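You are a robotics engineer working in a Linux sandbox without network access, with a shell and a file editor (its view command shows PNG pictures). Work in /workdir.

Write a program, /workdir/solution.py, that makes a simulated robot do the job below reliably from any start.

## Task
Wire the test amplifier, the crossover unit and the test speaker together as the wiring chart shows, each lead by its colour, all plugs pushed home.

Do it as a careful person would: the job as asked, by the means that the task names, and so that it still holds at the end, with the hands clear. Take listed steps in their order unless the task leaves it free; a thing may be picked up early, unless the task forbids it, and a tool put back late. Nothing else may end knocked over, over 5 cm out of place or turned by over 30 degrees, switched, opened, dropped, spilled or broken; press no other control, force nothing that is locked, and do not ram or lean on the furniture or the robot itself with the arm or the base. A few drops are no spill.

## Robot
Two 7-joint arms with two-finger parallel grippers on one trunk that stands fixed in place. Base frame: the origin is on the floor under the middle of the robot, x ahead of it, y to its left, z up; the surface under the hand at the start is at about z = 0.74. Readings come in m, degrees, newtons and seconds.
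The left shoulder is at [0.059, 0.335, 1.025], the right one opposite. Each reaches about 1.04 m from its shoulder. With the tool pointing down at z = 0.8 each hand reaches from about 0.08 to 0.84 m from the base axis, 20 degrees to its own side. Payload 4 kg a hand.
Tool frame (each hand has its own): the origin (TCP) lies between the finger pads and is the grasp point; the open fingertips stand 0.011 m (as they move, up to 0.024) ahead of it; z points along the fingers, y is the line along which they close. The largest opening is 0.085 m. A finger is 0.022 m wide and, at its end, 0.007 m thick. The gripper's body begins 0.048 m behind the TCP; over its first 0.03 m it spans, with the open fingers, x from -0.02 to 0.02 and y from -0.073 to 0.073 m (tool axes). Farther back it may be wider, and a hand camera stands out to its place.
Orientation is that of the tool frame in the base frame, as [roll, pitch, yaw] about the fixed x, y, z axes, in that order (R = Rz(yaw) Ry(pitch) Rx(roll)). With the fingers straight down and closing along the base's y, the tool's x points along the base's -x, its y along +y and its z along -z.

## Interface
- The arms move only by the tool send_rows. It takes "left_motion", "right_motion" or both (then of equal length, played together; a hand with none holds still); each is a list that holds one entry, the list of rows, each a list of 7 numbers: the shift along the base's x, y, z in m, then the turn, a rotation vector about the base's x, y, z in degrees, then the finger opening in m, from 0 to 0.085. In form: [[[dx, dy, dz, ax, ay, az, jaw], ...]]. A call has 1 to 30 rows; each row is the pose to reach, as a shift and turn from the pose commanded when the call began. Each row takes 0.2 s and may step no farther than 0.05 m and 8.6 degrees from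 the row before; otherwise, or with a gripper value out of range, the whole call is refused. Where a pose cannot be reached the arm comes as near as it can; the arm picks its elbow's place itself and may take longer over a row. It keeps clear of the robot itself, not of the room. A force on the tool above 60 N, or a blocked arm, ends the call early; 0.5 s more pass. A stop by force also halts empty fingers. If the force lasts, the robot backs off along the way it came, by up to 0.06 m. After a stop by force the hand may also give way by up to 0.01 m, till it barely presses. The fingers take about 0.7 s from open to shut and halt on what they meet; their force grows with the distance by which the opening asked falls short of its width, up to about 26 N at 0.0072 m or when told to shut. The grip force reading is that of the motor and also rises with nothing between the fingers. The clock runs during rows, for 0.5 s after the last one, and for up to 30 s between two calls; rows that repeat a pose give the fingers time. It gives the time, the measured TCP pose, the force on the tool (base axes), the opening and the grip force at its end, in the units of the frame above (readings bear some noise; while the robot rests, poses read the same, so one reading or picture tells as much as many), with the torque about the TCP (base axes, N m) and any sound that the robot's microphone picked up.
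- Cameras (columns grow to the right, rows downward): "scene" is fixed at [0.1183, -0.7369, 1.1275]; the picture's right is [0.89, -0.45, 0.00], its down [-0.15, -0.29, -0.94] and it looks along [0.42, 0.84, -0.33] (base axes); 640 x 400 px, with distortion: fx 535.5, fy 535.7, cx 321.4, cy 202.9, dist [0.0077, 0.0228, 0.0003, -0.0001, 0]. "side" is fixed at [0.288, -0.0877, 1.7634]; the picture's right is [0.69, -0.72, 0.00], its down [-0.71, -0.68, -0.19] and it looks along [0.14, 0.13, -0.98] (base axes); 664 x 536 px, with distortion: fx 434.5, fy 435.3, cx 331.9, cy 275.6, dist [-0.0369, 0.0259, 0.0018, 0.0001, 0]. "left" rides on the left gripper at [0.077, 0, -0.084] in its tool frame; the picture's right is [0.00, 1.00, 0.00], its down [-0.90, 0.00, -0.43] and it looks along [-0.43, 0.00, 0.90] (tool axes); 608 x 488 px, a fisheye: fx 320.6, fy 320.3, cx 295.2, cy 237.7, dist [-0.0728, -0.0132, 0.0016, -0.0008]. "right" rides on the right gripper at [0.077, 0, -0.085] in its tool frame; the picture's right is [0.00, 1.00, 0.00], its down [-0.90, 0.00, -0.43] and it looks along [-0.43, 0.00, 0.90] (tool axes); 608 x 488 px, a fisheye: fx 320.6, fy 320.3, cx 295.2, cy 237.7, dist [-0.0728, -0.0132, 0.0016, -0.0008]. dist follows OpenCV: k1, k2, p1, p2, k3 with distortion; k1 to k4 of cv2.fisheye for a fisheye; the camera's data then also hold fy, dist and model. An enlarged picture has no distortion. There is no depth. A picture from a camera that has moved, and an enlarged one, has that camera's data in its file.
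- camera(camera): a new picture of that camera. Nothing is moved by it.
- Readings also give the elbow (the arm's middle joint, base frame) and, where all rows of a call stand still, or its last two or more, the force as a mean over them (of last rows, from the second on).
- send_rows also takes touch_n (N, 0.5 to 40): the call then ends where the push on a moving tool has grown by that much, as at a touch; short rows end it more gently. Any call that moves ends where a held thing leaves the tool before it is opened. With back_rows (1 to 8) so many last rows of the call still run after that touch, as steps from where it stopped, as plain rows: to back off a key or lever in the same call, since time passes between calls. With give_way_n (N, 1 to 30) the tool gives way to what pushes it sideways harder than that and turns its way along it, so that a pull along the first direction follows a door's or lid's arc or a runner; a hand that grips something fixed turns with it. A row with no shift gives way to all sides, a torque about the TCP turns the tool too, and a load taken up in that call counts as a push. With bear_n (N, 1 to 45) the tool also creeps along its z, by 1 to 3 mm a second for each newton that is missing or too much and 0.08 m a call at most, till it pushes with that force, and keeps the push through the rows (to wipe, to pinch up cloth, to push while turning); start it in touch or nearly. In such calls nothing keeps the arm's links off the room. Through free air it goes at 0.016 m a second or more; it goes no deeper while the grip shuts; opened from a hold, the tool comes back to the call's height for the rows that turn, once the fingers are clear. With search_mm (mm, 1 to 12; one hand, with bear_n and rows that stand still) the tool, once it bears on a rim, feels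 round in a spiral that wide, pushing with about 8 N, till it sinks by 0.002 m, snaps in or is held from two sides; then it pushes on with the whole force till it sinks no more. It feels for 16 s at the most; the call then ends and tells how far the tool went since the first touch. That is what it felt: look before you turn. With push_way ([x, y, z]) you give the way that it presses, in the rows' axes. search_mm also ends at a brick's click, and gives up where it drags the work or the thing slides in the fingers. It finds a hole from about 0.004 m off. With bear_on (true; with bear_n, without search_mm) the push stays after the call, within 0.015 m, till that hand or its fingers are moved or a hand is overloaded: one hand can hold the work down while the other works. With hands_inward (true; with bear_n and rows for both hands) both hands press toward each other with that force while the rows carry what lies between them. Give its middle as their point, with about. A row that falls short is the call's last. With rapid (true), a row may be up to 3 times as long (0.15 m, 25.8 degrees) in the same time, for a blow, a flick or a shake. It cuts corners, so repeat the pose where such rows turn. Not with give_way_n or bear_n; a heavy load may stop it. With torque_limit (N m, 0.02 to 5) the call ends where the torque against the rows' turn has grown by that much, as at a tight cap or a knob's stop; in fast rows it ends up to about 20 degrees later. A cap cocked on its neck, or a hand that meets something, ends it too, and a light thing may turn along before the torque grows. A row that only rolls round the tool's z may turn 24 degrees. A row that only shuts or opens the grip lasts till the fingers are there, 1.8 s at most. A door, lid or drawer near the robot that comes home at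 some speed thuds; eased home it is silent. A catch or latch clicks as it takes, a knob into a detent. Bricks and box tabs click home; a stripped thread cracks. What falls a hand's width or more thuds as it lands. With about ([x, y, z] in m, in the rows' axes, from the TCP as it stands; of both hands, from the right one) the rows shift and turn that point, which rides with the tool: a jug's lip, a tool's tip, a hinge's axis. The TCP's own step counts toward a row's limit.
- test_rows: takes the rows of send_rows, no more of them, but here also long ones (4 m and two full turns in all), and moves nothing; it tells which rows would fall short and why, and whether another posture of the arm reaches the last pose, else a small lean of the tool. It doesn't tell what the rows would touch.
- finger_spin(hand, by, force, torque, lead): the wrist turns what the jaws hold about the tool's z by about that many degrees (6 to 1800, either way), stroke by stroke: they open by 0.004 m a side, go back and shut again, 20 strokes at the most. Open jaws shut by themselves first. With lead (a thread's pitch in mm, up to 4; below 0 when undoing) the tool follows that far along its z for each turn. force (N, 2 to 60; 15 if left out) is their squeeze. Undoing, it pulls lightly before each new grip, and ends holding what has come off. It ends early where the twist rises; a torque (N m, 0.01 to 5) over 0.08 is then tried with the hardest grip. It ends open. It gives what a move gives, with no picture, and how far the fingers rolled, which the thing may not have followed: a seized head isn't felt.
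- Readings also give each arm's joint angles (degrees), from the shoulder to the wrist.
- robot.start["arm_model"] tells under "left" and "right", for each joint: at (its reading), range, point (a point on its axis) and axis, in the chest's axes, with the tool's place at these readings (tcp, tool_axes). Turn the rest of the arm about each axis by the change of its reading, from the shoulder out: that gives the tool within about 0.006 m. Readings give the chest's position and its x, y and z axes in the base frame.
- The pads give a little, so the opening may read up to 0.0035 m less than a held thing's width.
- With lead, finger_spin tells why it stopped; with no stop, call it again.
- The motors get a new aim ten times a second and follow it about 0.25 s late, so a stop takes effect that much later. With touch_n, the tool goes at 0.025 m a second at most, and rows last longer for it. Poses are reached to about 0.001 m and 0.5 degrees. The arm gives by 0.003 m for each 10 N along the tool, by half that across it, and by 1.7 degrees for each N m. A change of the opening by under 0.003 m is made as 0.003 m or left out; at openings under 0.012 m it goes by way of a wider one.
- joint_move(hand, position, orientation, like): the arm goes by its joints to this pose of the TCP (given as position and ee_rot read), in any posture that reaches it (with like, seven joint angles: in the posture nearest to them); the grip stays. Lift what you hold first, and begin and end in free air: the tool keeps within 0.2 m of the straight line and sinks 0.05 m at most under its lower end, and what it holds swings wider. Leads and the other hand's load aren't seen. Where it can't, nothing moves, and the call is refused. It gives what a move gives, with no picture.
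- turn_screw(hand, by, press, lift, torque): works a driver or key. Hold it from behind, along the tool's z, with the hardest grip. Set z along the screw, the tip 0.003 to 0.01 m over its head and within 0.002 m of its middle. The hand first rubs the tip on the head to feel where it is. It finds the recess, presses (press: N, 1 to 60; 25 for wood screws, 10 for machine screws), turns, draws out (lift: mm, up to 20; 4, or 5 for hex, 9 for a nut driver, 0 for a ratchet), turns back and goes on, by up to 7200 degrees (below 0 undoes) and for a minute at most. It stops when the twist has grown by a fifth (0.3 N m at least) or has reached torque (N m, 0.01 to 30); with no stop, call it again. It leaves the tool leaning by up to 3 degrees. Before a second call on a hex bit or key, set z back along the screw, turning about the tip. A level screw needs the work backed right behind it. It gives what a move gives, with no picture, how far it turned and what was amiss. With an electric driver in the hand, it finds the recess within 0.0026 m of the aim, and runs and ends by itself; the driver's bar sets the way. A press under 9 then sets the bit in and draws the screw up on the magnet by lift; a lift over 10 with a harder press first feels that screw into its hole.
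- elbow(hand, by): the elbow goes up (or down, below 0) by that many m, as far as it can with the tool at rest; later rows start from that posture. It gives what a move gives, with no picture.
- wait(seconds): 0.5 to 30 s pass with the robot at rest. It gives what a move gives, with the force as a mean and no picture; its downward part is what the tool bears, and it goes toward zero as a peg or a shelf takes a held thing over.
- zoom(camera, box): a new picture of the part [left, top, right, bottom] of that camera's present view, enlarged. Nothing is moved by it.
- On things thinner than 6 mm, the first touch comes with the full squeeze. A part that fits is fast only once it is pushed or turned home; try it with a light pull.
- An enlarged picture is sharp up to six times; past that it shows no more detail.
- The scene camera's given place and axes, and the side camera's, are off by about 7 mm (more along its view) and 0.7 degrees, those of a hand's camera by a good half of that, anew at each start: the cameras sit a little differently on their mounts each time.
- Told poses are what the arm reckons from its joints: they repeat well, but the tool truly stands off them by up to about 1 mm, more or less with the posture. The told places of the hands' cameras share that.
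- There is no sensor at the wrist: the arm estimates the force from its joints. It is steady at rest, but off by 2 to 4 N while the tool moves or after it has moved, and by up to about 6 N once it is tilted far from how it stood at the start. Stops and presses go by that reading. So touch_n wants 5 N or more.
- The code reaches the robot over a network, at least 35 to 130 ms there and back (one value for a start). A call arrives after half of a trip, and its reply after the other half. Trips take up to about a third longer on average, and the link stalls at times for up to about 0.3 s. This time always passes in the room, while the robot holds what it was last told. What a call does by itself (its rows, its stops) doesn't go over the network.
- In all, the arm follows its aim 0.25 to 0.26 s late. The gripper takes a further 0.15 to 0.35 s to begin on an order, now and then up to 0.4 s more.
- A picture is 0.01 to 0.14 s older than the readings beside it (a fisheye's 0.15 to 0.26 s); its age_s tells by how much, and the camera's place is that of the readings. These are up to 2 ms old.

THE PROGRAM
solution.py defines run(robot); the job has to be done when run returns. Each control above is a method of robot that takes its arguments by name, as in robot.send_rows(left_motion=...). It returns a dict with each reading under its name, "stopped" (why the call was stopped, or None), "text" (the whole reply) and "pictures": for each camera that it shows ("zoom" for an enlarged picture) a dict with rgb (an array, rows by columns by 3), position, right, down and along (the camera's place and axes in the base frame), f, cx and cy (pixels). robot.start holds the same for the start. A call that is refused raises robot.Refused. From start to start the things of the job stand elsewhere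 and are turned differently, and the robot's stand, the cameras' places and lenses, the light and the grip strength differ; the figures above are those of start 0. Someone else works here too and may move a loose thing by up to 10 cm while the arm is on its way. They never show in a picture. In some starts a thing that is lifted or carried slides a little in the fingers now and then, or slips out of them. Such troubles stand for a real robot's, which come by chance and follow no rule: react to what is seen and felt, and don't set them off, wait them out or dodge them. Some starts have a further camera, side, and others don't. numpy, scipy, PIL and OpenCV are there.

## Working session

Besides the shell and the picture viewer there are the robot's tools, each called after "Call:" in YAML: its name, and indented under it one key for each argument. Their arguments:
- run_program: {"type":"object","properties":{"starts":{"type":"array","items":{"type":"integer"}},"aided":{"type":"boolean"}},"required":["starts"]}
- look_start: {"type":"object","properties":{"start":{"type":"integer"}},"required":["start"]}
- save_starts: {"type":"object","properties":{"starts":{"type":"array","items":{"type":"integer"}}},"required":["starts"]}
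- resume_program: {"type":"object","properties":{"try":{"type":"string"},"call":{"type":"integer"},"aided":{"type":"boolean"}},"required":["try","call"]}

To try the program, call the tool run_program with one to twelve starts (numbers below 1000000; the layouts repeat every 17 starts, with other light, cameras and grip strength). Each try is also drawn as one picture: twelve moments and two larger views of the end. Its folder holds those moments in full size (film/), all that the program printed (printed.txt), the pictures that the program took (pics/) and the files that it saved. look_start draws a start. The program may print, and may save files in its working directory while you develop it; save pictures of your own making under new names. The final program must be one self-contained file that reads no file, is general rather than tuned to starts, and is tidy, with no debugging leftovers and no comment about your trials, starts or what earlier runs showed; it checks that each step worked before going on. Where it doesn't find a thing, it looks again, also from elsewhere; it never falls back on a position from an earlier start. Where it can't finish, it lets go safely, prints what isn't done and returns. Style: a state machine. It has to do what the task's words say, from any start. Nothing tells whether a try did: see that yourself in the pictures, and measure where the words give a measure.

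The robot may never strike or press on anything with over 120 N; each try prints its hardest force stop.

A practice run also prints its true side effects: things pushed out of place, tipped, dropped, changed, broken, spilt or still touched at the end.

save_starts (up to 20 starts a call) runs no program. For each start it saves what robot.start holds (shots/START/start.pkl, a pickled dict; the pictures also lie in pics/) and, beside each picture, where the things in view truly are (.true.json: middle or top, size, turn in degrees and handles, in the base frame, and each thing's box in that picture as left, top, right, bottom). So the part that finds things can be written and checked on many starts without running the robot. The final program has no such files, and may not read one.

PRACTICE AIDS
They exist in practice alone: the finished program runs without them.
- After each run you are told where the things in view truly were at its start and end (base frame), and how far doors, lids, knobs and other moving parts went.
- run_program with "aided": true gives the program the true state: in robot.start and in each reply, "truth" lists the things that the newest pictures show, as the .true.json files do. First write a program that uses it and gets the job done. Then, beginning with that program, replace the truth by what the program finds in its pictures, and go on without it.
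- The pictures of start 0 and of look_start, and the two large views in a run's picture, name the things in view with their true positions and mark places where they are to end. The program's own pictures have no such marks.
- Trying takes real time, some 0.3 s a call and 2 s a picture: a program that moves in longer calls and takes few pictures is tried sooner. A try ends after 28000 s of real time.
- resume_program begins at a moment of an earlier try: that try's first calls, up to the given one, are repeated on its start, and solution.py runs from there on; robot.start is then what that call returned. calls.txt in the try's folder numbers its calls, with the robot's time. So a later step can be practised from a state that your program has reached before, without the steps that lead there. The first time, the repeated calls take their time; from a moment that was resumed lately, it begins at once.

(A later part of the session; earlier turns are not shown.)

Call:
run_program:
  starts: [80,85,86,87,88,89,90,92,93,95,98,99]

```text
start 80: the program ran to its end; ended at 858 s after 487 calls; force stops 0; side effects: none; picture: runs/022_start80/film.png
truly, at the start (base frame, m): black lead middle [0.493, 0.234, 0.745]; black plug middle [0.61, 0.247, 0.748], turned 104.0 degrees; black plug middle [0.612, 0.196, 0.747], turned 69.0 degrees; red lead middle [0.529, 0.407, 0.743]; red plug middle [0.655, 0.394, 0.747], turned -107.0 degrees; red plug middle [0.641, 0.348, 0.747], turned -107.0 degrees; blue lead middle [0.498, -0.195, 0.743]; blue plug middle [0.62, -0.184, 0.747], turned -100.0 degrees; blue plug middle [0.624, -0.232, 0.747], turned -95.0 degrees; green lead middle [0.483, 0.136, 0.743]; green plug middle [0.607, 0.117, 0.747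], turned -110.0 degrees; green plug middle [0.593, 0.072, 0.747], turned -107.0 degrees; yellow lead middle [0.499, -0.091, 0.745]; yellow plug middle [0.617, -0.074, 0.748], turned 104.0 degrees; yellow plug middle [0.62, -0.119, 0.747], turned 74.0 degrees; test speaker middle [0.784, -0.2, 0.786], turned -89.0 degrees
truly, at the end (base frame, m): black lead middle [0.6, 0.16, 0.771]; black plug middle [0.698, 0.253, 0.782], turned 90.0 degrees; black plug middle [0.699, 0.124, 0.782], turned 90.0 degrees; red lead middle [0.579, 0.239, 0.762]; red plug middle [0.698, 0.307, 0.782], turned -90.0 degrees; red plug middle [0.699, 0.172, 0.782], turned -90.0 degrees; blue lead middle [0.596, -0.067, 0.768]; blue plug middle [0.699, 0.064, 0.782], turned -90.0 degrees; blue plug middle [0.698, -0.181, 0.782], turned -90.0 degrees; green lead middle [0.594, -0.103, 0.767]; green plug middle [0.699, 0.016, 0.782], turned -90.0 degrees; green plug middle [0.698, -0.236, 0.782], turned -90.0 degrees; yellow lead middle [0.586, -0.082, 0.764]; yellow plug middle [0.699, -0.032, 0.782], turned 90.0 degrees; yellow plug middle [0.697, -0.126, 0.782], turned 91.0 degrees; black thumb nut middle [0.45, -0.43, 0.748], turned 90.0 degrees
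Blue lead, crossover LOW: the plug slipped out of the fingers.
Green lead, crossover COM: the plug did not snap in.
Green lead, crossover COM: the plug needs another push.
Yellow lead, crossover HIGH: neither the plug nor the socket is seen.
Black lead, crossover IN-: the plug is not in the socket.
Blue lead, crossover LOW: neither the plug nor the socket is seen.
Black lead, crossover IN-: the hand did not get to the socket.
Red lead, crossover IN+: the plug slipped out of the fingers.
Black lead, crossover IN-: the plug slipped out of the fingers.
Black lead, crossover IN-: the plug is not where it was seen.
Black lead, crossover IN-: the plug is not where it was seen.
Black lead, crossover IN-: the plug has to be drawn into the open.
Black lead, crossover IN-: the plug has to be drawn into the open.
Black lead, crossover IN-: the plug has moved.
Black lead, crossover IN-: the plug has to be drawn into the open.
Black lead, crossover IN-: the plug has to be drawn into the open.
Black lead, crossover IN-: the plug has moved.
Black lead, crossover IN-: the plug has to be drawn into the open.
Black lead, crossover IN-: the plug has moved.
Black lead, crossover IN-: the plug has to be drawn into the open.
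All ten plugs are home.

start 85: the program ran to its end; ended at 555 s after 294 calls; force stops 0; side effects: none; picture: runs/022_start85/film.png
truly, at the start (base frame, m): black lead middle [0.408, 0.124, 0.743]; black plug middle [0.528, 0.165, 0.747], turned -83.0 degrees; black plug middle [0.535, 0.117, 0.747], turned -83.0 degrees; red lead middle [0.433, 0.249, 0.743]; red plug middle [0.543, 0.313, 0.747], turned -71.0 degrees; red plug middle [0.559, 0.268, 0.747], turned -71.0 degrees; blue lead middle [0.357, -0.217, 0.743]; blue plug middle [0.482, -0.235, 0.747], turned -109.0 degrees; blue plug middle [0.467, -0.28, 0.747], turned -109.0 degrees; green lead middle [0.438, 0.03, 0.743]; green plug middle [0.561, 0.06, 0.747], turned -88.0 degrees; green plug middle [0.563, 0.012, 0.747], turned -88.0 degrees; yellow lead middle [0.329, -0.056, 0.743]; yellow plug middle [0.455, -0.045, 0.747], turned -96.0 degrees; yellow plug middle [0.45, -0.093, 0.747], turned -96.0 degrees; test speaker middle [0.685, -0.25, 0.786], turned -90.0 degrees
truly, at the end (base frame, m): black lead middle [0.479, 0.135, 0.761]; black plug middle [0.599, 0.203, 0.782], turned -90.0 degrees; black plug middle [0.599, 0.069, 0.782], turned -90.0 degrees; red lead middle [0.479, 0.185, 0.761]; red plug middle [0.598, 0.257, 0.782], turned -90.0 degrees; red plug middle [0.598, 0.117, 0.782], turned -90.0 degrees; blue lead middle [0.492, -0.111, 0.762]; blue plug middle [0.599, 0.009, 0.782], turned -90.0 degrees; blue plug middle [0.599, -0.23, 0.782], turned -90.0 degrees; green lead middle [0.493, -0.162, 0.767]; green plug middle [0.599, -0.039, 0.782], turned -90.0 degrees; green plug middle [0.599, -0.285, 0.782], turned -90.0 degrees; yellow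 lead middle [0.477, -0.133, 0.761]; yellow plug middle [0.599, -0.087, 0.782], turned -90.0 degrees; yellow plug middle [0.599, -0.175, 0.782], turned -90.0 degrees; black thumb nut middle [0.35, -0.48, 0.748], turned 90.0 degrees
Green lead, speaker COM: the plug has to be drawn into the open.
Green lead, crossover COM: the plug slipped out of the fingers.
Green lead, crossover COM: the plug slipped out of the fingers.
Black lead, crossover IN-: the plug slipped out of the fingers.
Red lead, amplifier PLUS: the plug slipped out of the fingers.
All ten plugs are home.

start 86: the program ran to its end; ended at 651 s after 344 calls; force stops 0; side effects: none; picture: runs/022_start86/film.png
truly, at the start (base frame, m): black lead middle [0.372, 0.156, 0.744]; black plug middle [0.497, 0.19, 0.747], turned -82.0 degrees; black plug middle [0.495, 0.149, 0.747], turned -83.0 degrees; red lead middle [0.318, 0.279, 0.743]; red plug middle [0.441, 0.246, 0.747], turned -116.0 degrees; red plug middle [0.42, 0.203, 0.747], turned -116.0 degrees; blue lead middle [0.33, -0.229, 0.743]; blue plug middle [0.447, -0.179, 0.747], turned -78.0 degrees; blue plug middle [0.457, -0.226, 0.747], turned -78.0 degrees; green lead middle [0.402, 0.071, 0.743]; green plug middle [0.517, 0.018, 0.747], turned -124.0 degrees; green plug middle [0.488, -0.02, 0.747], turned -127.0 degrees; yellow lead middle [0.414, -0.124, 0.743]; yellow plug middle [0.532, -0.078, 0.747], turned -80.0 degrees; yellow plug middle [0.54, -0.125, 0.747], turned -80.0 degrees; test speaker middle [0.685, -0.25, 0.786], turned -90.0 degrees
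truly, at the end (base frame, m): black lead middle [0.475, 0.142, 0.761]; black plug middle [0.599, 0.203, 0.782], turned -90.0 degrees; black plug middle [0.589, 0.072, 0.782], turned -92.0 degrees; red lead middle [0.475, 0.194, 0.762]; red plug middle [0.599, 0.257, 0.782], turned -90.0 degrees; red plug middle [0.591, 0.12, 0.782], turned -92.0 degrees; blue lead middle [0.488, -0.116, 0.762]; blue plug middle [0.588, 0.012, 0.782], turned -91.0 degrees; blue plug middle [0.599, -0.23, 0.782], turned -90.0 degrees; green lead middle [0.49, -0.146, 0.767]; green plug middle [0.586, -0.036, 0.782], turned -91.0 degrees; green plug middle [0.598, -0.285, 0.782], turned -90.0 degrees; yellow lead middle [0.471, -0.132, 0.761]; yellow plug middle [0.585, -0.084, 0.782], turned -91.0 degrees; yellow plug middle [0.599, -0.175, 0.782], turned -90.0 degrees; black thumb nut middle [0.35, -0.48, 0.748], turned 90.0 degrees
Black lead, amplifier MINUS: the plug slipped out of the fingers.
Green lead, crossover COM: the plug slipped out of the fingers.
Blue lead, crossover LOW: the plug slipped out of the fingers.
Blue lead, crossover LOW: the hand did not get to the socket.
Blue lead, crossover LOW: the plug slipped out of the fingers.
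Blue lead, crossover LOW: the plug has to be drawn into the open.
Blue lead, crossover LOW: the plug has to be drawn into the open.
All ten plugs are home.

start 87: the program ran to its end; ended at 636 s after 339 calls; force stops 0; side effects: none; picture: runs/022_start87/film.png
truly, at the start (base frame, m): black lead middle [0.44, 0.206, 0.744]; black plug middle [0.552, 0.249, 0.747], turned -87.0 degrees; black plug middle [0.571, 0.206, 0.747], turned -78.0 degrees; red lead middle [0.46, 0.384, 0.743]; red plug middle [0.586, 0.37, 0.747], turned -107.0 degrees; red plug middle [0.572, 0.325, 0.747], turned -107.0 degrees; blue lead middle [0.479, -0.124, 0.745]; blue plug middle [0.594, -0.176, 0.747], turned -125.0 degrees; blue plug middle [0.566, -0.215, 0.747], turned -124.0 degrees; green lead middle [0.471, 0.147, 0.744]; green plug middle [0.596, 0.134, 0.747], turned -111.0 degrees; green plug middle [0.582, 0.083, 0.747], turned -106.0 degrees; yellow lead middle [0.456, -0.117, 0.744]; yellow plug middle [0.557, -0.044, 0.747], turned -67.0 degrees; yellow plug middle [0.58, -0.083, 0.747], turned -68.0 degrees; black thumb nut middle [0.4, -0.43, 0.748], turned 90.0 degrees
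truly, at the end (base frame, m): black lead middle [0.52, 0.192, 0.762]; black plug middle [0.648, 0.253, 0.782], turned -90.0 degrees; black plug middle [0.63, 0.119, 0.782], turned -90.0 degrees; red lead middle [0.52, 0.242, 0.762]; red plug middle [0.648, 0.307, 0.782], turned -90.0 degrees; red plug middle [0.63, 0.167, 0.782], turned -90.0 degrees; blue lead middle [0.539, -0.065, 0.765]; blue plug middle [0.63, 0.059, 0.782], turned -90.0 degrees; blue plug middle [0.637, -0.188, 0.782], turned 89.0 degrees; green lead middle [0.527, -0.114, 0.773]; green plug middle [0.63, 0.011, 0.782], turned -90.0 degrees; green plug middle [0.636, -0.243, 0.782], turned -92.0 degrees; yellow lead middle [0.514, -0.077, 0.764]; yellow plug middle [0.63, -0.037, 0.782], turned -90.0 degrees; yellow plug middle [0.638, -0.133, 0.782], turned -91.0 degrees; black thumb nut middle [0.4, -0.43, 0.748], turned 90.0 degrees
Yellow lead, crossover HIGH: the plug slipped out of the fingers.
Black lead, amplifier MINUS: the plug slipped out of the fingers.
Black lead, amplifier MINUS: the plug slipped out of the fingers.
Blue lead, crossover LOW: the plug has to be drawn into the open.
Blue lead, crossover LOW: the plug has to be drawn into the open.
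Blue lead, speaker WOOFER: the plug slipped out of the fingers.
Green lead, crossover COM: the plug slipped out of the fingers.
Red lead, amplifier PLUS: the plug slipped out of the fingers.
All ten plugs are home.

start 88: the program ran to its end; ended at 470 s after 257 calls; force stops 0; side effects: none; picture: runs/022_start88/film.png
truly, at the start (base frame, m): black lead middle [0.426, 0.058, 0.744]; black plug middle [0.54, 0.092, 0.747], turned -89.0 degrees; black plug middle [0.558, 0.049, 0.747], turned -87.0 degrees; red lead middle [0.346, 0.195, 0.743]; red plug middle [0.473, 0.202, 0.747], turned -98.0 degrees; red plug middle [0.466, 0.155, 0.747], turned -98.0 degrees; blue lead middle [0.392, -0.291, 0.743]; blue plug middle [0.515, -0.261, 0.747], turned -87.0 degrees; blue plug middle [0.517, -0.309, 0.747], turned -87.0 degrees; green lead middle [0.392, 0.014, 0.744]; green plug middle [0.509, -0.038, 0.747], turned -125.0 degrees; green plug middle [0.48, -0.076, 0.747], turned -124.0 degrees; yellow lead middle [0.393, -0.218, 0.743]; yellow plug middle [0.511, -0.172, 0.747], turned -79.0 degrees; yellow plug middle [0.52, -0.219, 0.747], turned -79.0 degrees; test amplifier middle [0.678, 0.199, 0.777], turned -91.0 degrees
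truly, at the end (base frame, m): black lead middle [0.505, 0.036, 0.764]; black plug middle [0.591, 0.159, 0.782], turned -91.0 degrees; black plug middle [0.599, 0.019, 0.782], turned -89.0 degrees; red lead middle [0.477, 0.138, 0.762]; red plug middle [0.592, 0.213, 0.782], turned -91.0 degrees; red plug middle [0.599, 0.067, 0.782], turned -90.0 degrees; blue lead middle [0.497, -0.177, 0.765]; blue plug middle [0.599, -0.041, 0.782], turned -90.0 degrees; blue plug middle [0.599, -0.28, 0.782], turned -90.0 degrees; green lead middle [0.519, -0.172, 0.771]; green plug middle [0.599, -0.089, 0.782], turned -90.0 degrees; green plug middle [0.599, -0.335, 0.782], turned -90.0 degrees; yellow lead middle [0.477, -0.184, 0.761]; yellow plug middle [0.599, -0.137, 0.782], turned -90.0 degrees; yellow plug middle [0.599, -0.225, 0.782], turned -90.0 degrees; test speaker middle [0.685, -0.3, 0.786], turned -90.0 degrees
Green lead, speaker COM: the plug has to be drawn into the open.
Red lead, crossover IN+: the plug slipped out of the fingers.
All ten plugs are home.

start 89: the program ran to its end; ended at 668 s after 360 calls; force stops 0; side effects: none; picture: runs/022_start89/film.png
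truly, at the start (base frame, m): black lead middle [0.43, 0.146, 0.743]; black plug middle [0.553, 0.176, 0.747], turned -87.0 degrees; black plug middle [0.555, 0.128, 0.747], turned -87.0 degrees; red lead middle [0.466, 0.368, 0.743]; red plug middle [0.593, 0.376, 0.747], turned -97.0 degrees; red plug middle [0.587, 0.329, 0.747], turned -97.0 degrees; blue lead middle [0.439, -0.22, 0.743]; blue plug middle [0.541, -0.144, 0.747], turned -64.0 degrees; blue plug middle [0.561, -0.187, 0.747], turned -64.0 degrees; green lead middle [0.472, 0.007, 0.744]; green plug middle [0.586, 0.063, 0.747], turned -75.0 degrees; green plug middle [0.598, 0.016, 0.747], turned -74.0 degrees; yellow lead middle [0.42, -0.028, 0.743]; yellow plug middle [0.546, -0.038, 0.747], turned -101.0 degrees; yellow plug middle [0.535, -0.081, 0.747], turned -103.0 degrees; test amplifier middle [0.729, 0.297, 0.777], turned -89.0 degrees
truly, at the end (base frame, m): black lead middle [0.526, 0.184, 0.761]; black plug middle [0.643, 0.253, 0.782], turned -89.0 degrees; black plug middle [0.648, 0.119, 0.782], turned -90.0 degrees; red lead middle [0.526, 0.232, 0.762]; red plug middle [0.642, 0.306, 0.782], turned -88.0 degrees; red plug middle [0.648, 0.167, 0.782], turned -90.0 degrees; blue lead middle [0.541, -0.06, 0.768]; blue plug middle [0.649, 0.059, 0.782], turned -90.0 degrees; blue plug middle [0.649, -0.179, 0.782], turned -90.0 degrees; green lead middle [0.549, -0.097, 0.767]; green plug middle [0.649, 0.011, 0.782], turned -90.0 degrees; green plug middle [0.649, -0.234, 0.782], turned -91.0 degrees; yellow lead middle [0.551, -0.118, 0.763]; yellow plug middle [0.649, -0.037, 0.782], turned -90.0 degrees; yellow plug middle [0.649, -0.124, 0.782], turned -90.0 degrees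; black thumb nut middle [0.4, -0.43, 0.748], turned 90.0 degrees
Yellow lead, speaker TWEETER: the plug has to be drawn into the open.
Green lead, speaker COM: the plug slipped out of the fingers.
Black lead, amplifier MINUS: the plug slipped out of the fingers.
Black lead, amplifier MINUS: the plug slipped out of the fingers.
Black lead, crossover IN-: the plug slipped out of the fingers.
Black lead, crossover IN-: the plug slipped out of the fingers.
Blue lead, crossover LOW: the hand did not get to the socket.
Blue lead, crossover LOW: the plug has to be drawn into the open.
Blue lead, crossover LOW: the plug has to be drawn into the open.
All ten plugs are home.

start 90: the program ran to its end; ended at 540 s after 286 calls; force stops 0; side effects: none; picture: runs/022_start90/film.png
truly, at the start (base frame, m): black lead middle [0.416, 0.001, 0.744]; black plug middle [0.531, 0.071, 0.747], turned -68.0 degrees; black plug middle [0.533, 0.019, 0.747], turned -65.0 degrees; red lead middle [0.37, 0.221, 0.743]; red plug middle [0.497, 0.217, 0.747], turned -103.0 degrees; red plug middle [0.487, 0.17, 0.747], turned -103.0 degrees; blue lead middle [0.425, -0.439, 0.743]; blue plug middle [0.537, -0.381, 0.747], turned -74.0 degrees; blue plug middle [0.551, -0.427, 0.747], turned -74.0 degrees; green lead middle [0.386, -0.067, 0.744]; green plug middle [0.496, -0.03, 0.747], turned -88.0 degrees; green plug middle [0.521, -0.07, 0.747], turned -85.0 degrees; yellow lead middle [0.43, -0.177, 0.743]; yellow plug middle [0.548, -0.132, 0.747], turned -81.0 degrees; yellow plug middle [0.556, -0.18, 0.747], turned -81.0 degrees; test amplifier middle [0.665, 0.147, 0.777], turned -85.0 degrees
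truly, at the end (base frame, m): black lead middle [0.472, 0.024, 0.761]; black plug middle [0.584, 0.097, 0.782], turned -85.0 degrees; black plug middle [0.599, -0.031, 0.782], turned -90.0 degrees; red lead middle [0.47, 0.073, 0.762]; red plug middle [0.58, 0.151, 0.782], turned -85.0 degrees; red plug middle [0.598, 0.017, 0.782], turned -90.0 degrees; blue lead middle [0.489, -0.206, 0.761]; blue plug middle [0.599, -0.091, 0.782], turned -90.0 degrees; blue plug middle [0.593, -0.326, 0.782], turned -93.0 degrees; green lead middle [0.488, -0.257, 0.766]; green plug middle [0.599, -0.139, 0.782], turned -90.0 degrees; green plug middle [0.591, -0.381, 0.782], turned -93.0 degrees; yellow lead middle [0.476, -0.228, 0.76]; yellow plug middle [0.599, -0.187, 0.782], turned -90.0 degrees; yellow plug middle [0.596, -0.271, 0.782], turned -93.0 degrees; spike box middle [0.415, 0.46, 0.748], turned -6.0 degrees
Blue lead, crossover LOW: the plug slipped out of the fingers.
Blue lead, crossover LOW: the plug slipped out of the fingers.
Green lead, crossover COM: the plug slipped out of the fingers.
Green lead, crossover COM: the plug slipped out of the fingers.
All ten plugs are home.

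start 92: the program ran to its end; ended at 423 s after 229 calls; force stops 0; side effects: none; picture: runs/022_start92/film.png
truly, at the start (base frame, m): black lead middle [0.422, 0.148, 0.743]; black plug middle [0.548, 0.132, 0.747], turned -109.0 degrees; black plug middle [0.532, 0.086, 0.747], turned -109.0 degrees; red lead middle [0.423, 0.281, 0.743]; red plug middle [0.547, 0.257, 0.747], turned -112.0 degrees; red plug middle [0.529, 0.213, 0.747], turned -112.0 degrees; blue lead middle [0.422, -0.204, 0.743]; blue plug middle [0.548, -0.191, 0.747], turned -95.0 degrees; blue plug middle [0.544, -0.239, 0.747], turned -95.0 degrees; green lead middle [0.429, -0.045, 0.743]; green plug middle [0.536, 0.018, 0.747], turned -71.0 degrees; green plug middle [0.554, -0.019, 0.747], turned -72.0 degrees; yellow lead middle [0.388, -0.138, 0.745]; yellow plug middle [0.509, -0.11, 0.747], turned 106.0 degrees; yellow plug middle [0.505, -0.159, 0.748], turned 72.0 degrees; test amplifier middle [0.676, 0.247, 0.777], turned -91.0 degrees
truly, at the end (base frame, m): black lead middle [0.475, 0.134, 0.762]; black plug middle [0.589, 0.206, 0.782], turned -91.0 degrees; black plug middle [0.599, 0.07, 0.782], turned -90.0 degrees; red lead middle [0.476, 0.189, 0.761]; red plug middle [0.59, 0.261, 0.782], turned -91.0 degrees; red plug middle [0.599, 0.118, 0.782], turned -90.0 degrees; blue lead middle [0.495, -0.119, 0.765]; blue plug middle [0.599, 0.01, 0.782], turned -90.0 degrees; blue plug middle [0.599, -0.23, 0.782], turned -90.0 degrees; green lead middle [0.493, -0.155, 0.765]; green plug middle [0.599, -0.038, 0.782], turned -90.0 degrees; green plug middle [0.599, -0.285, 0.782], turned -90.0 degrees; yellow lead middle [0.487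, -0.14, 0.763]; yellow plug middle [0.598, -0.086, 0.782], turned 90.0 degrees; yellow plug middle [0.599, -0.175, 0.782], turned 90.0 degrees; black thumb nut middle [0.35, -0.48, 0.748], turned 90.0 degrees
Red lead, crossover IN+: the plug has to be drawn into the open.
All ten plugs are home.

start 93: the program ran to its end; ended at 582 s after 312 calls; force stops 0; side effects: none; picture: runs/022_start93/film.png
truly, at the start (base frame, m): black lead middle [0.478, 0.045, 0.743]; black plug middle [0.575, 0.126, 0.747], turned -62.0 degrees; black plug middle [0.598, 0.084, 0.747], turned -62.0 degrees; red lead middle [0.439, 0.272, 0.743]; red plug middle [0.561, 0.237, 0.747], turned -117.0 degrees; red plug middle [0.54, 0.194, 0.747], turned -117.0 degrees; blue lead middle [0.427, -0.341, 0.743]; blue plug middle [0.548, -0.305, 0.747], turned -84.0 degrees; blue plug middle [0.553, -0.353, 0.747], turned -84.0 degrees; green lead middle [0.484, -0.039, 0.744]; green plug middle [0.604, 0.001, 0.747], turned -80.0 degrees; green plug middle [0.61, -0.045, 0.747], turned -85.0 degrees; yellow lead middle [0.421, -0.079, 0.744]; yellow plug middle [0.545, -0.107, 0.747], turned -110.0 degrees; yellow plug middle [0.527, -0.146, 0.747], turned -112.0 degrees; test amplifier middle [0.735, 0.195, 0.777], turned -90.0 degrees
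truly, at the end (base frame, m): black lead middle [0.529, 0.084, 0.762]; black plug middle [0.649, 0.153, 0.782], turned -90.0 degrees; black plug middle [0.649, 0.019, 0.782], turned -90.0 degrees; red lead middle [0.53, 0.14, 0.76]; red plug middle [0.649, 0.207, 0.782], turned -90.0 degrees; red plug middle [0.649, 0.067, 0.782], turned -90.0 degrees; blue lead middle [0.544, -0.173, 0.763]; blue plug middle [0.649, -0.041, 0.782], turned -90.0 degrees; blue plug middle [0.647, -0.286, 0.782], turned -89.0 degrees; green lead middle [0.548, -0.211, 0.767]; green plug middle [0.649, -0.089, 0.782], turned -90.0 degrees; green plug middle [0.648, -0.34, 0.782], turned -90.0 degrees; yellow lead middle [0.55, -0.221, 0.768]; yellow plug middle [0.649, -0.137, 0.782], turned -90.0 degrees; yellow plug middle [0.646, -0.231, 0.782], turned -89.0 degrees; spike box middle [0.465, 0.51, 0.748], turned -6.0 degrees
Blue lead, crossover LOW: the plug slipped out of the fingers.
Green lead, speaker COM: the plug has to be drawn into the open.
Green lead, crossover COM: the plug slipped out of the fingers.
Red lead, amplifier PLUS: the plug slipped out of the fingers.
Red lead, crossover IN+: the plug has to be drawn into the open.
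All ten plugs are home.

start 95: the program ran to its end; ended at 743 s after 403 calls; force stops 0; side effects: none; picture: runs/022_start95/film.png
truly, at the start (base frame, m): black lead middle [0.393, 0.235, 0.743]; black plug middle [0.519, 0.246, 0.747], turned -97.0 degrees; black plug middle [0.513, 0.198, 0.747], turned -97.0 degrees; red lead middle [0.388, 0.306, 0.743]; red plug middle [0.507, 0.345, 0.747], turned -81.0 degrees; red plug middle [0.515, 0.298, 0.747], turned -81.0 degrees; blue lead middle [0.402, -0.125, 0.743]; blue plug middle [0.522, -0.161, 0.747], turned -121.0 degrees; blue plug middle [0.503, -0.204, 0.747], turned -118.0 degrees; green lead middle [0.401, 0.063, 0.743]; green plug middle [0.513, 0.124, 0.747], turned -73.0 degrees; green plug middle [0.527, 0.078, 0.747], turned -73.0 degrees; yellow lead middle [0.434, -0.033, 0.743]; yellow plug middle [0.559, -0.023, 0.747], turned -96.0 degrees; yellow plug middle [0.555, -0.07, 0.747], turned -99.0 degrees; test amplifier middle [0.685, 0.345, 0.777], turned -90.0 degrees
truly, at the end (base frame, m): black lead middle [0.479, 0.238, 0.761]; black plug middle [0.598, 0.303, 0.782], turned -90.0 degrees; black plug middle [0.599, 0.169, 0.782], turned -90.0 degrees; red lead middle [0.479, 0.286, 0.762]; red plug middle [0.599, 0.357, 0.782], turned -90.0 degrees; red plug middle [0.599, 0.217, 0.782], turned -90.0 degrees; blue lead middle [0.491, -0.01, 0.765]; blue plug middle [0.599, 0.109, 0.782], turned -90.0 degrees; blue plug middle [0.599, -0.13, 0.782], turned -90.0 degrees; green lead middle [0.493, -0.062, 0.765]; green plug middle [0.599, 0.061, 0.782], turned -90.0 degrees; green plug middle [0.599, -0.185, 0.782], turned -90.0 degrees; yellow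 lead middle [0.478, -0.035, 0.759]; yellow plug middle [0.599, 0.013, 0.782], turned -90.0 degrees; yellow plug middle [0.599, -0.075, 0.782], turned -90.0 degrees; black thumb nut middle [0.35, -0.38, 0.748], turned 90.0 degrees
Green lead, crossover COM: the plug slipped out of the fingers.
Green lead, crossover COM: the plug slipped out of the fingers.
Red lead, amplifier PLUS: the plug slipped out of the fingers.
Red lead, amplifier PLUS: the plug slipped out of the fingers.
Red lead, amplifier PLUS: the plug slipped out of the fingers.
Red lead, amplifier PLUS: the plug slipped out of the fingers.
Black lead, amplifier MINUS: the plug slipped out of the fingers.
Black lead, crossover IN-: the plug slipped out of the fingers.
Blue lead, crossover LOW: the plug has to be drawn into the open.
Blue lead, speaker WOOFER: the plug slipped out of the fingers.
Blue lead, speaker WOOFER: the plug slipped out of the fingers.
All ten plugs are home.

start 98: the program ran to its end; ended at 646 s after 368 calls; force stops 0; side effects: none; picture: runs/022_start98/film.png
truly, at the start (base frame, m): black lead middle [0.36, 0.164, 0.743]; black plug middle [0.482, 0.196, 0.747], turned -87.0 degrees; black plug middle [0.485, 0.148, 0.747], turned -87.0 degrees; red lead middle [0.303, 0.26, 0.743]; red plug middle [0.423, 0.301, 0.747], turned -82.0 degrees; red plug middle [0.43, 0.253, 0.747], turned -82.0 degrees; blue lead middle [0.294, -0.224, 0.743]; blue plug middle [0.42, -0.232, 0.747], turned -104.0 degrees; blue plug middle [0.409, -0.278, 0.747], turned -104.0 degrees; green lead middle [0.336, 0.005, 0.743]; green plug middle [0.447, 0.067, 0.747], turned -72.0 degrees; green plug middle [0.462, 0.021, 0.747], turned -72.0 degrees; yellow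 lead middle [0.36, -0.146, 0.743]; yellow plug middle [0.473, -0.088, 0.747], turned -74.0 degrees; yellow plug middle [0.486, -0.134, 0.747], turned -74.0 degrees; test amplifier middle [0.629, 0.249, 0.777], turned -85.0 degrees
truly, at the end (base frame, m): black lead middle [0.422, 0.134, 0.761]; black plug middle [0.547, 0.2, 0.782], turned -85.0 degrees; black plug middle [0.536, 0.064, 0.782], turned -90.0 degrees; red lead middle [0.42, 0.181, 0.762]; red plug middle [0.542, 0.254, 0.782], turned -85.0 degrees; red plug middle [0.536, 0.112, 0.782], turned -90.0 degrees; blue lead middle [0.429, -0.12, 0.764]; blue plug middle [0.536, 0.004, 0.782], turned -89.0 degrees; blue plug middle [0.533, -0.241, 0.782], turned -87.0 degrees; green lead middle [0.432, -0.171, 0.766]; green plug middle [0.537, -0.044, 0.782], turned -90.0 degrees; green plug middle [0.536, -0.296, 0.782], turned -87.0 degrees; yellow lead middle [0.414, -0.131, 0.758]; yellow plug middle [0.537, -0.092, 0.782], turned -90.0 degrees; yellow plug middle [0.53, -0.186, 0.782], turned -87.0 degrees; test speaker middle [0.62, -0.257, 0.786], turned -87.0 degrees
Blue lead, speaker WOOFER: the plug slipped out of the fingers.
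Yellow lead, speaker TWEETER: the plug slipped out of the fingers.
Yellow lead, speaker TWEETER: the plug slipped out of the fingers.
Yellow lead, speaker TWEETER: the plug slipped out of the fingers.
Yellow lead, speaker TWEETER: the plug slipped out of the fingers.
Green lead, speaker COM: the plug slipped out of the fingers.
Black lead, crossover IN-: the plug slipped out of the fingers.
Black lead, crossover IN-: the plug slipped out of the fingers.
Red lead, crossover IN+: the plug slipped out of the fingers.
All ten plugs are home.

start 99: the program ran to its end; ended at 601 s after 314 calls; force stops 0; side effects: none; picture: runs/022_start99/film.png
truly, at the start (base frame, m): black lead middle [0.528, 0.09, 0.743]; black plug middle [0.653, 0.11, 0.747], turned -92.0 degrees; black plug middle [0.651, 0.062, 0.747], turned -92.0 degrees; red lead middle [0.421, 0.147, 0.743]; red plug middle [0.533, 0.205, 0.747], turned -74.0 degrees; red plug middle [0.547, 0.158, 0.747], turned -74.0 degrees; blue lead middle [0.456, -0.291, 0.743]; blue plug middle [0.582, -0.292, 0.747], turned -101.0 degrees; blue plug middle [0.573, -0.339, 0.747], turned -101.0 degrees; green lead middle [0.488, -0.128, 0.743]; green plug middle [0.588, -0.048, 0.747], turned -63.0 degrees; green plug middle [0.608, -0.093, 0.747], turned -62.0 degrees; yellow lead middle [0.472, -0.209, 0.743]; yellow plug middle [0.587, -0.168, 0.747], turned -79.0 degrees; yellow plug middle [0.6, -0.202, 0.747], turned -79.0 degrees; test amplifier middle [0.785, 0.195, 0.777], turned -90.0 degrees
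truly, at the end (base frame, m): black lead middle [0.579, 0.085, 0.762]; black plug middle [0.699, 0.153, 0.782], turned -90.0 degrees; black plug middle [0.699, 0.019, 0.782], turned -90.0 degrees; red lead middle [0.579, 0.136, 0.762]; red plug middle [0.698, 0.207, 0.782], turned -90.0 degrees; red plug middle [0.699, 0.067, 0.782], turned -90.0 degrees; blue lead middle [0.587, -0.157, 0.766]; blue plug middle [0.699, -0.041, 0.782], turned -90.0 degrees; blue plug middle [0.689, -0.284, 0.782], turned -95.0 degrees; green lead middle [0.586, -0.208, 0.765]; green plug middle [0.699, -0.089, 0.782], turned -90.0 degrees; green plug middle [0.684, -0.339, 0.782], turned -95.0 degrees; yellow lead middle [0.575, -0.179, 0.76]; yellow plug middle [0.699, -0.137, 0.782], turned -90.0 degrees; yellow plug middle [0.694, -0.229, 0.782], turned -95.0 degrees; spike box middle [0.515, 0.51, 0.748], turned -6.0 degrees
Black lead, amplifier MINUS: the plug slipped out of the fingers.
Black lead, crossover IN-: the plug slipped out of the fingers.
Red lead, crossover IN+: the plug slipped out of the fingers.
Blue lead, crossover LOW: the plug has to be drawn into the open.
Blue lead, crossover LOW: the plug slipped out of the fingers.
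Blue lead, crossover LOW: the plug slipped out of the fingers.
All ten plugs are home.
```

```bash
cd /workdir && python3 summ.py runs/022_start80 | cut -c1-420; grep -h holecontrast runs/022_*/log.txt | awk '{print $(NF-1), $NF, $2, $3}' | sort -rn | head -20; grep -h holecontrast runs/022_*/log.txt | wc -l
```

```text
===== runs/022_start80 t 857.5 All ten plugs are home.

   
    x HIGH R(0.615,-0.075,15);    s TWEETER R(0.621,-0.128,-51);
   x LOW: R(0.617,-0.184,-10) q1.0 m3 lo-2/30 c0.0 DROP !the plug slipped out of the fingers;
    x LOW R(0.618,-0.178,-3);    s WOOFER R(0.608,-0.219,-44);    s COM R(0.590,0.073,-17);
   x COM: L(0.571,0.033,58) q1.0 m7 HI-2/24 c5.6 <stopped in row 6 (left hand): the held thing left > NOSNAP22.22 !the plug did not snap in; VCOM(6.7,0.99,0.0) !the plug needs another push; ok38.72 VLOW(1.9,0.98,1.0) VCOM(2.2,1.0,1.0) !neither the plug nor the socket is seen;

   x IN-: L(0.608,0.199,-21) q0.97 m8 lo-6/30 c0.98 ok37.5 !the plug is not in the socket; !neither the plug nor the socket is seen;

   x IN-: L(0.601,0.243,75) q0.97 m9 lo-2/30 c0.0 <stopped in row 25 (left hand): the force on the to> !the hand did not get to the socket;

   x IN+: L(0.636,0.351,-16) q0.97 m10 HI-2/30 c2.02 DROP !the plug slipped out of the fingers;

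   x IN+: L(0.651,0.187,-24) q0.97 m11 HI-2/30 c2.11 ok18.86
    a PLUS L(0.651,0.393,44);
   x IN-: L(0.588,0.253,58) q0.96 m13 lo-2/30 c0.0 DROP !the plug slipped out of the fingers;

   x IN-: L(0.590,0.216,-129) q0.23 !the plug is not where it was seen;
    a MINUS L(0.596,0.223,61);
   x IN-: L(0.572,0.192,38) q0.3 !the plug is not where it was seen;

   x IN-: L(0.535,0.205,162) q0.52 X-0.025,0.013 m15 TOW 5.13 -0.09 !the plug has to be drawn into the open;

   x IN-: L(0.702,0.102,-1) q0.08 m16 TOW 4.28 -0.08 !the plug has to be drawn into the open; <stopped in row 4 (left hand): the force on the too>

   x IN-: L(0.689,0.121,1) q0.64 m17 lo-2/24 c0.9 !the plug has moved;

   x IN-: L(0.695,0.101,0) q0.13 m18 TOW 4.42 -0.085 !the plug has to be drawn into the open; <stopped in row 12 (left hand): the force on the to> <stopped in row 7 (left hand): the force on the too> <stopped in row 2 (left hand): the force on the too> <stopped in row 2 (left hand): the force on the too>

   x IN-: L(0.691,0.101,-2) q0.03 m19 TOW 4.04 -0.075 !the plug has to be drawn into the open;

   x IN-: L(0.689,0.121,-2) q0.61 m20 lo-2/24 c0.9 !the plug has moved;

   x IN-: L(0.700,0.102,-3) q0.04 m21 TOW 3.98 -0.07 !the plug has to be drawn into the open; <stopped in row 7 (left hand): the force on the too>

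   x IN-: L(0.694,0.121,-3) q0.71 m22 HI-6/24 c2.33 !the plug has moved;

   x IN-: L(0.695,0.101,-2) q0.11 m23 TOW 4.71 -0.09 !the plug has to be drawn into the open;
    x IN- L(0.620,0.132,-50);
0.34 None ('crossover', 'IN-')
0.33 0.98 ('crossover', 'IN-')
0.28 0.98 ('crossover', 'IN-')
0.28 0.95 ('crossover', 'IN-')
0.27 0.97 ('crossover', 'IN-')
0.27 0.97 ('crossover', 'IN-')
0.26 0.98 ('crossover', 'IN-')
0.25 0.96 ('amplifier', 'MINUS')
0.22 0.97 ('crossover', 'IN-')
0.22 0.92 ('amplifier', 'MINUS')
0.21 0.97 ('crossover', 'IN-')
0.21 0.97 ('crossover', 'IN-')
0.21 0.97 ('amplifier', 'MINUS')
0.2 0.96 ('amplifier', 'MINUS')
0.2 0.94 ('crossover', 'IN-')
0.2 0.93 ('amplifier', 'MINUS')
0.2 0.92 ('amplifier', 'MINUS')
0.19 0.99 ('amplifier', 'MINUS')
0.19 0.98 ('crossover', 'IN-')
0.19 0.98 ('crossover', 'IN-')
157
```

```bash
cd /workdir && awk '/STATE push .*COM/{n++} n>=1' runs/022_start80/log.txt | grep -n "" | awk -F: '$1<400' | grep -v "move\|order\|touching" | cut -c1-200 | awk '/STATE take_aim \(.crossover., .COM/{p=1} p' | head -120
```

```text
33:STATE take_aim ('crossover', 'COM')
34:  held [-1.16  1.67 -1.1 ] 1.4 1.0 -8 0.92
35:  hole [-0.03  1.34 -1.08] 0.65
36:STATE enter ('crossover', 'COM')
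37:   go left [0.6464 0.0123 0.8071] 9.0 0.0 0.0 err [-0.7  0.6 -0.6] F [-0.5 -0.8 -0.9] w 0.0128 t 270.1  
38:  miss [ 0.01 -0.52  0.58]
39:   go left [0.6464 0.012  0.8074] 9.0 0.0 0.0 err [-0.6  1.   0.4] F [-0.4 -1.1 -1. ] w 0.0128 t 271.1  
40:  miss [ 0.01 -0.57 -0.72]
41:   go left [0.6464 0.0118 0.807 ] 9.0 0.0 0.0 err [-1.2  0.4 -0.4] F [ 0.4 -1.  -0.6] w 0.0128 t 272.0  
42:   go left [0.6584 0.0121 0.807 ] 9.0 0.0 0.0 err [-3.7  0.3 -0.7] F [-5.9  1.4 -0.7] w 0.0128 t 274.0  
43:  depth 5.12
44:STATE push ('crossover', 'COM')
45:   go left [0.675  0.0125 0.807 ] 9.0 0.0 0.0 err [-3.4 -0.5  5.1] F [-0.7 -0.7  1.6] w 0.0 t 275.9 stopped in row 6 (left hand): the held thing left the tool; the commanded pose is now the measure
46:  depth 22.22
47:   go left [0.6713 0.012  0.8121] 9.0 0.1 0.0 err [ 0.3  0.  -0.1] F [-0.6 -0.6  1.9] w 0.0 t 276.7  
48:  final False 22.22 False [22.24 -0.4   4.92] [21.32  0.92  4.38]
49:  SETBACK the plug did not snap in
50:STATE release ('crossover', 'COM')
51:   go left [0.6713 0.012  0.8121] 9.0 0.1 0.024 err [ 0.2 -0.1 -1.5] F [ 0.2 -0.9  0.3] w 0.024 t 277.8  
52:   go left [0.6689 0.012  0.89  ] 9.0 0.1 0.024 err [ 0.2 -0.1 -0.7] F [ 0.3 -1.3 -0.4] w 0.024 t 281.5  
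53:STATE verify ('crossover', 'COM')
54:   go left [0.689  0.014  0.9265] 7.0 0.0 0.085 err [ 0.3 -0.4 -1. ] F [-0.1 -1.3  1.1] w 0.0853 t 282.8  
55:   go right [ 0.44   -0.3848  1.02  ] 0.0 0.0 0.085 err [-0.1 -0.4 -0.1] F [-0.4  0.4 -0.3] w 0.0853 t 282.8  
56:  unit crossover 1.8 [-1.5 -1.1] [2.3 2.4]
57:  holecontrast ('crossover', 'LOW') 0.06 1.0
58:  verify ('crossover', 'LOW') -0.0 1.0 1.0
59:  holecontrast ('crossover', 'COM') 0.09 0.99
60:  verify ('crossover', 'COM') 6.7 0.99 0.0
61:  SETBACK the plug needs another push
62:STATE reseat ('crossover', 'COM')
63:   go left [0.6541 0.0145 0.8413] 14.0 2.5 0.026 err [ 0.  -0.1 -1.1] F [ 1.3 -1.   0.7] w 0.026 t 285.5  
64:   go left [0.6541 0.0145 0.8263] 14.0 2.5 0.026 err [ 0.4 -0.3 -0.4] F [-1.  -2.4 -0.2] w 0.026 t 286.2  
65:   go left [0.6541 0.0145 0.8013] 14.0 2.5 0.026 err [ 0.  -0.1 -1.4] F [-0.1 -0.3 -0.5] w 0.026 t 288.0  
66:   go left [0.6541 0.0145 0.8013] 14.0 2.5 0.0 err [-0.5 -2.6  0.1] F [ 0.1 -3.1 -0.7] w 0.014 t 289.1  
67:   go left [0.6682 0.0149 0.8013] 14.0 2.5 0.0 err [-11.9  -3.1  -0.6] F [-20.3   0.8   6.3] w 0.014 t 290.8  
68:  depth 12.96
69:   go left [0.6736 0.0153 0.802 ] 14.0 2.5 0.0 err [-12.9  -4.8  -1.8] F [-21.3  -0.9   4.8] w 0.014 t 292.0  
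70:  depth 17.16
71:   go left [0.6788 0.0154 0.8024] 14.0 2.5 0.0 err [-9.4 -6.8 -2.8] F [-13.1  -5.    0.6] w 0.014 t 293.1  
72:  depth 25.99
73:   go left [0.6836 0.0151 0.8025] 14.0 2.5 0.0 err [-10.8  -6.9  -2.4] F [-15.4  -4.1   2.3] w 0.014 t 294.3  
74:  depth 29.3
75:   go left [0.6887 0.0149 0.8027] 14.0 2.5 0.0 err [-11.7  -6.8  -2.6] F [-17.8  -3.6   2.7] w 0.014 t 295.4  
76:  depth 33.46
77:   go left [0.6937 0.0147 0.803 ] 14.0 2.5 0.0 err [-16.4  -6.7  -2.8] F [-27.5   0.    5.8] w 0.014 t 296.6  
78:  depth 33.6
79:   go left [0.6989 0.015  0.8036] 14.0 2.5 0.0 err [-16.1  -6.7  -3.5] F [-26.1  -1.1   4.4] w 0.014 t 297.7   snap
80:  depth 39.03
81:   go left [0.6825 0.0083 0.8001] 14.0 2.5 0.0 err [-0.6 -0.3 -0.9] F [-1.9 -2.   0.6] w 0.014 t 299.1  
82:  final True 38.72 False [38.92 -5.77 -3.74] [38.92 -5.77 -3.74]
83:STATE release ('crossover', 'COM')
84:   go left [0.6825 0.0083 0.8001] 14.0 2.5 0.024 err [ 0.6  0.4 -0.9] F [ 0.9 -2.5 -0.1] w 0.0236 t 300.2  
85:   go left [0.6788 0.0081 0.89  ] 14.0 2.5 0.024 err [-0.3 -0.3 -0.5] F [ 0.8 -0.6 -0.2] w 0.0236 t 304.5  
86:STATE verify ('crossover', 'COM')
87:   go left [0.7137 0.0168 0.9344] 12.0 0.0 0.085 err [ 0.3  0.4 -0.8] F [ 1.2 -0.6  1.2] w 0.0853 t 306.3  
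88:   go right [ 0.44  -0.382  1.02 ] 0.0 0.0 0.085 err [ 0.1 -0.3 -0.1] F [-0.4 -1.7 -1.2] w 0.0853 t 306.3  
89:  unit crossover 5.8 [-6.2 -5.9] [-5.  -4.8]
90:  holecontrast ('crossover', 'LOW') 0.08 0.98
91:  verify ('crossover', 'LOW') 1.9 0.98 1.0
92:  holecontrast ('crossover', 'COM') 0.07 1.0
93:  verify ('crossover', 'COM') 2.2 1.0 1.0
94:  holecontrast ('crossover', 'HIGH') -0.02 None
95:  SETBACK neither the plug nor the socket is seen
96:STATE relocate ('crossover', 'HIGH')
97:   go left [0.6413 0.064  0.9612] 10.0 0.0 0.085 err [-0.1 -0.  -0.5] F [ 0.1 -1.1 -0.3] w 0.0853 t 308.7  
98:   go right [ 0.44   -0.3879  1.02  ] 0.0 0.0 0.085 err [-0.3 -0.2 -0.3] F [-0.1 -0.7  0.8] w 0.0853 t 308.7  
99:  relocate Unit(name='crossover', middle=array([0.69995579, 0.06314683, 0.78196002]), yaw=np.float64(5.814750081756172)) Unit(name='crossover', middle=array([0.69910328, 0.06130238, 0.78161419]), y
100:STATE choose ('crossover', 'HIGH')
101:   go left [0.6567 0.222  0.9542] -10.0 0.0 0.085 err [-0.2 -0.2 -0.8] F [-0.9 -1.1  1.4] w 0.0853 t 313.9  
102:   go right [ 0.6717 -0.1177  0.9677] 0.0 0.0 0.085 err [-0.2  0.4 -1. ] F [-0.8 -0.7 -1. ] w 0.0853 t 313.9  
108:STATE inspect ('crossover', 'IN-')
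109:   go left [0.6515 0.2032 0.894 ] -15.0 0.0 0.085 err [-0.  -0.1 -1.1] F [-0.7 -0.4  0.8] w 0.0853 t 317.9  
110:   go right [ 0.44 -0.3   1.02] 0.0 0.0 0.085 err [-0.2 -0.5 -0.6] F [-1.3 -0.2  0.8] w 0.0853 t 317.9  
111:  top left [0.6078 0.1993 0.7463] -20.8 -0.5 0.97
112:  map 8
113:  hold Hold(offset=-0.006, opening=0.03, aside=0.0, floor=0.0004) 0.98
114:STATE grasp ('crossover', 'IN-')
115:   go left [0.5974 0.2033 0.8067] 14.5 -20.8 0.03 err [-0.2  0.3 -1. ] F [-0.5 -1.3  0.8] w 0.03 t 321.3  
116:  hover [-0.  -2.3 -0. ] 0.0 0.6 -6 0.87
117:  hover [ 1.  -2.4 -1.2] 0.1 2.0 -3 0.88
118:   go left [0.5962 0.2012 0.7918] 15.6 -20.8 0.03 err [-0.3 -0.4 -0.1] F [ 0.5 -1.1  0.5] w 0.03 t 322.4  
119:   go left [0.5962 0.2012 0.7668] 15.6 -20.8 0.03 err [ 0.3 -0.2 -1.1] F [-0.4 -2.6  0.4] w 0.03 t 324.2  
120:   go left [0.5962 0.2012 0.7668] 15.6 -20.8 0.0 err [ 0.2 -0.  -0.4] F [ 0.2 -2.2  1.9] w 0.014 t 325.5  
121:STATE carry ('crossover', 'IN-')
122:   go left [0.6273 0.1091 0.8015] 14.7 6.8 0.0 err [ 0.1  0.2 -0.5] F [ 0.6 -0.7  0.2] w 0.014 t 335.2  
123:STATE take_aim ('crossover', 'IN-')
124:  held [-0.91  1.89 -0.04] -0.2 1.3 -4 0.79
125:  hole [-0.13  1.08 -0.6 ] 0.71
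126:STATE enter ('crossover', 'IN-')
127:   go left [0.647  0.1106 0.8015] 13.4 7.0 0.0 err [-0.5 -0.2 -0.8] F [-0.3 -0.9  1.1] w 0.014 t 336.8  
128:  miss [-0.05  0.43  0.97]
129:   go left [0.647  0.1109 0.802 ] 13.4 7.0 0.0 err [-0.5 -0.3 -1.1] F [-0.1 -0.7  1. ] w 0.014 t 337.8  
130:  miss [-0.03  0.23  0.77]
131:   go left [0.647  0.111  0.8023] 13.4 7.0 0.0 err [ 0.1  0.1 -0.3] F [-0.1 -1.7  0.8] w 0.014 t 338.7  
132:   go left [0.6589 0.1124 0.8023] 13.4 7.0 0.0 err [-2.1 -0.9 -0.6] F [-5.8 -2.1  0.8] w 0.014 t 340.6  
133:  depth 6.67
134:STATE push ('crossover', 'IN-')
135:   go left [0.6753 0.1144 0.8023] 13.4 7.0 0.0 err [-9.4 -1.2 -1.9] F [-17.2   0.9   3.7] w 0.0136 t 342.6  
136:  depth 15.62
137:   go left [0.6805 0.1153 0.8027] 13.4 7.0 0.0 err [-9.4  0.3 -2.5] F [-19.1   2.6   3.4] w 0.014 t 343.7  
138:  depth 21.04
139:   go left [0.6855 0.1164 0.803 ] 13.4 7.0 0.0 err [-11.9   0.6  -2.8] F [-21.2   4.2   4.7] w 0.014 t 344.9  
140:  depth 23.62
141:   go left [0.6904 0.1176 0.8035] 13.4 7.0 0.0 err [-12.    1.2  -3.6] F [-22.5   4.9   3.8] w 0.0144 t 346.0  
142:  depth 28.5
143:   go left [0.6954 0.119  0.8039] 13.4 7.0 0.0 err [-12.9   1.3  -4.5] F [-22.9   4.7   3.5] w 0.0144 t 347.2  
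144:  depth 32.72
145:   go left [0.7003 0.1203 0.8042] 13.4 7.0 0.0 err [-16.3   0.3  -4.8] F [-30.5   5.6   5.1] w 0.0144 t 348.3  
146:  depth 34.1
147:   go left [0.7053 0.1218 0.8048] 13.4 7.0 0.0 err [-18.   -0.9  -5.7] F [-34.    5.    4.2] w 0.0144 t 349.4  
148:  depth 37.34
149:   go left [0.687  0.1209 0.7991] 13.4 7.0 0.0 err [-0.4  0.  -0.4] F [ 0.7 -0.4  0. ] w 0.0144 t 351.1  
150:  final False 37.5 True [36.69  9.04 -2.88] [35.95 10.06 -3.18]
151:STATE release ('crossover', 'IN-')
152:   go left [0.687  0.1209 0.7991] 13.4 7.0 0.024 err [ 0.1  0.4 -0.1] F [ 0.3 -1.3  1.7] w 0.024 t 352.2  
153:   go left [0.6835 0.1204 0.89  ] 13.4 7.0 0.024 err [-0.1 -0.3 -0.7] F [ 0.9 -1.  -0.7] w 0.024 t 356.6  
154:STATE verify ('crossover', 'IN-')
155:   go left [0.7288 0.0377 0.9344] 12.0 0.0 0.085 err [-0.4  0.2 -0.6] F [ 1.1 -0.6 -0.3] w 0.0853 t 358.2  
156:   go right [ 0.44   -0.3876  1.02  ] 0.0 0.0 0.085 err [-0.2 -0.5  0. ] F [ 0.2 -0.4  0.8] w 0.0853 t 358.2  
157:  holecontrast ('crossover', 'IN-') 0.34 None
```

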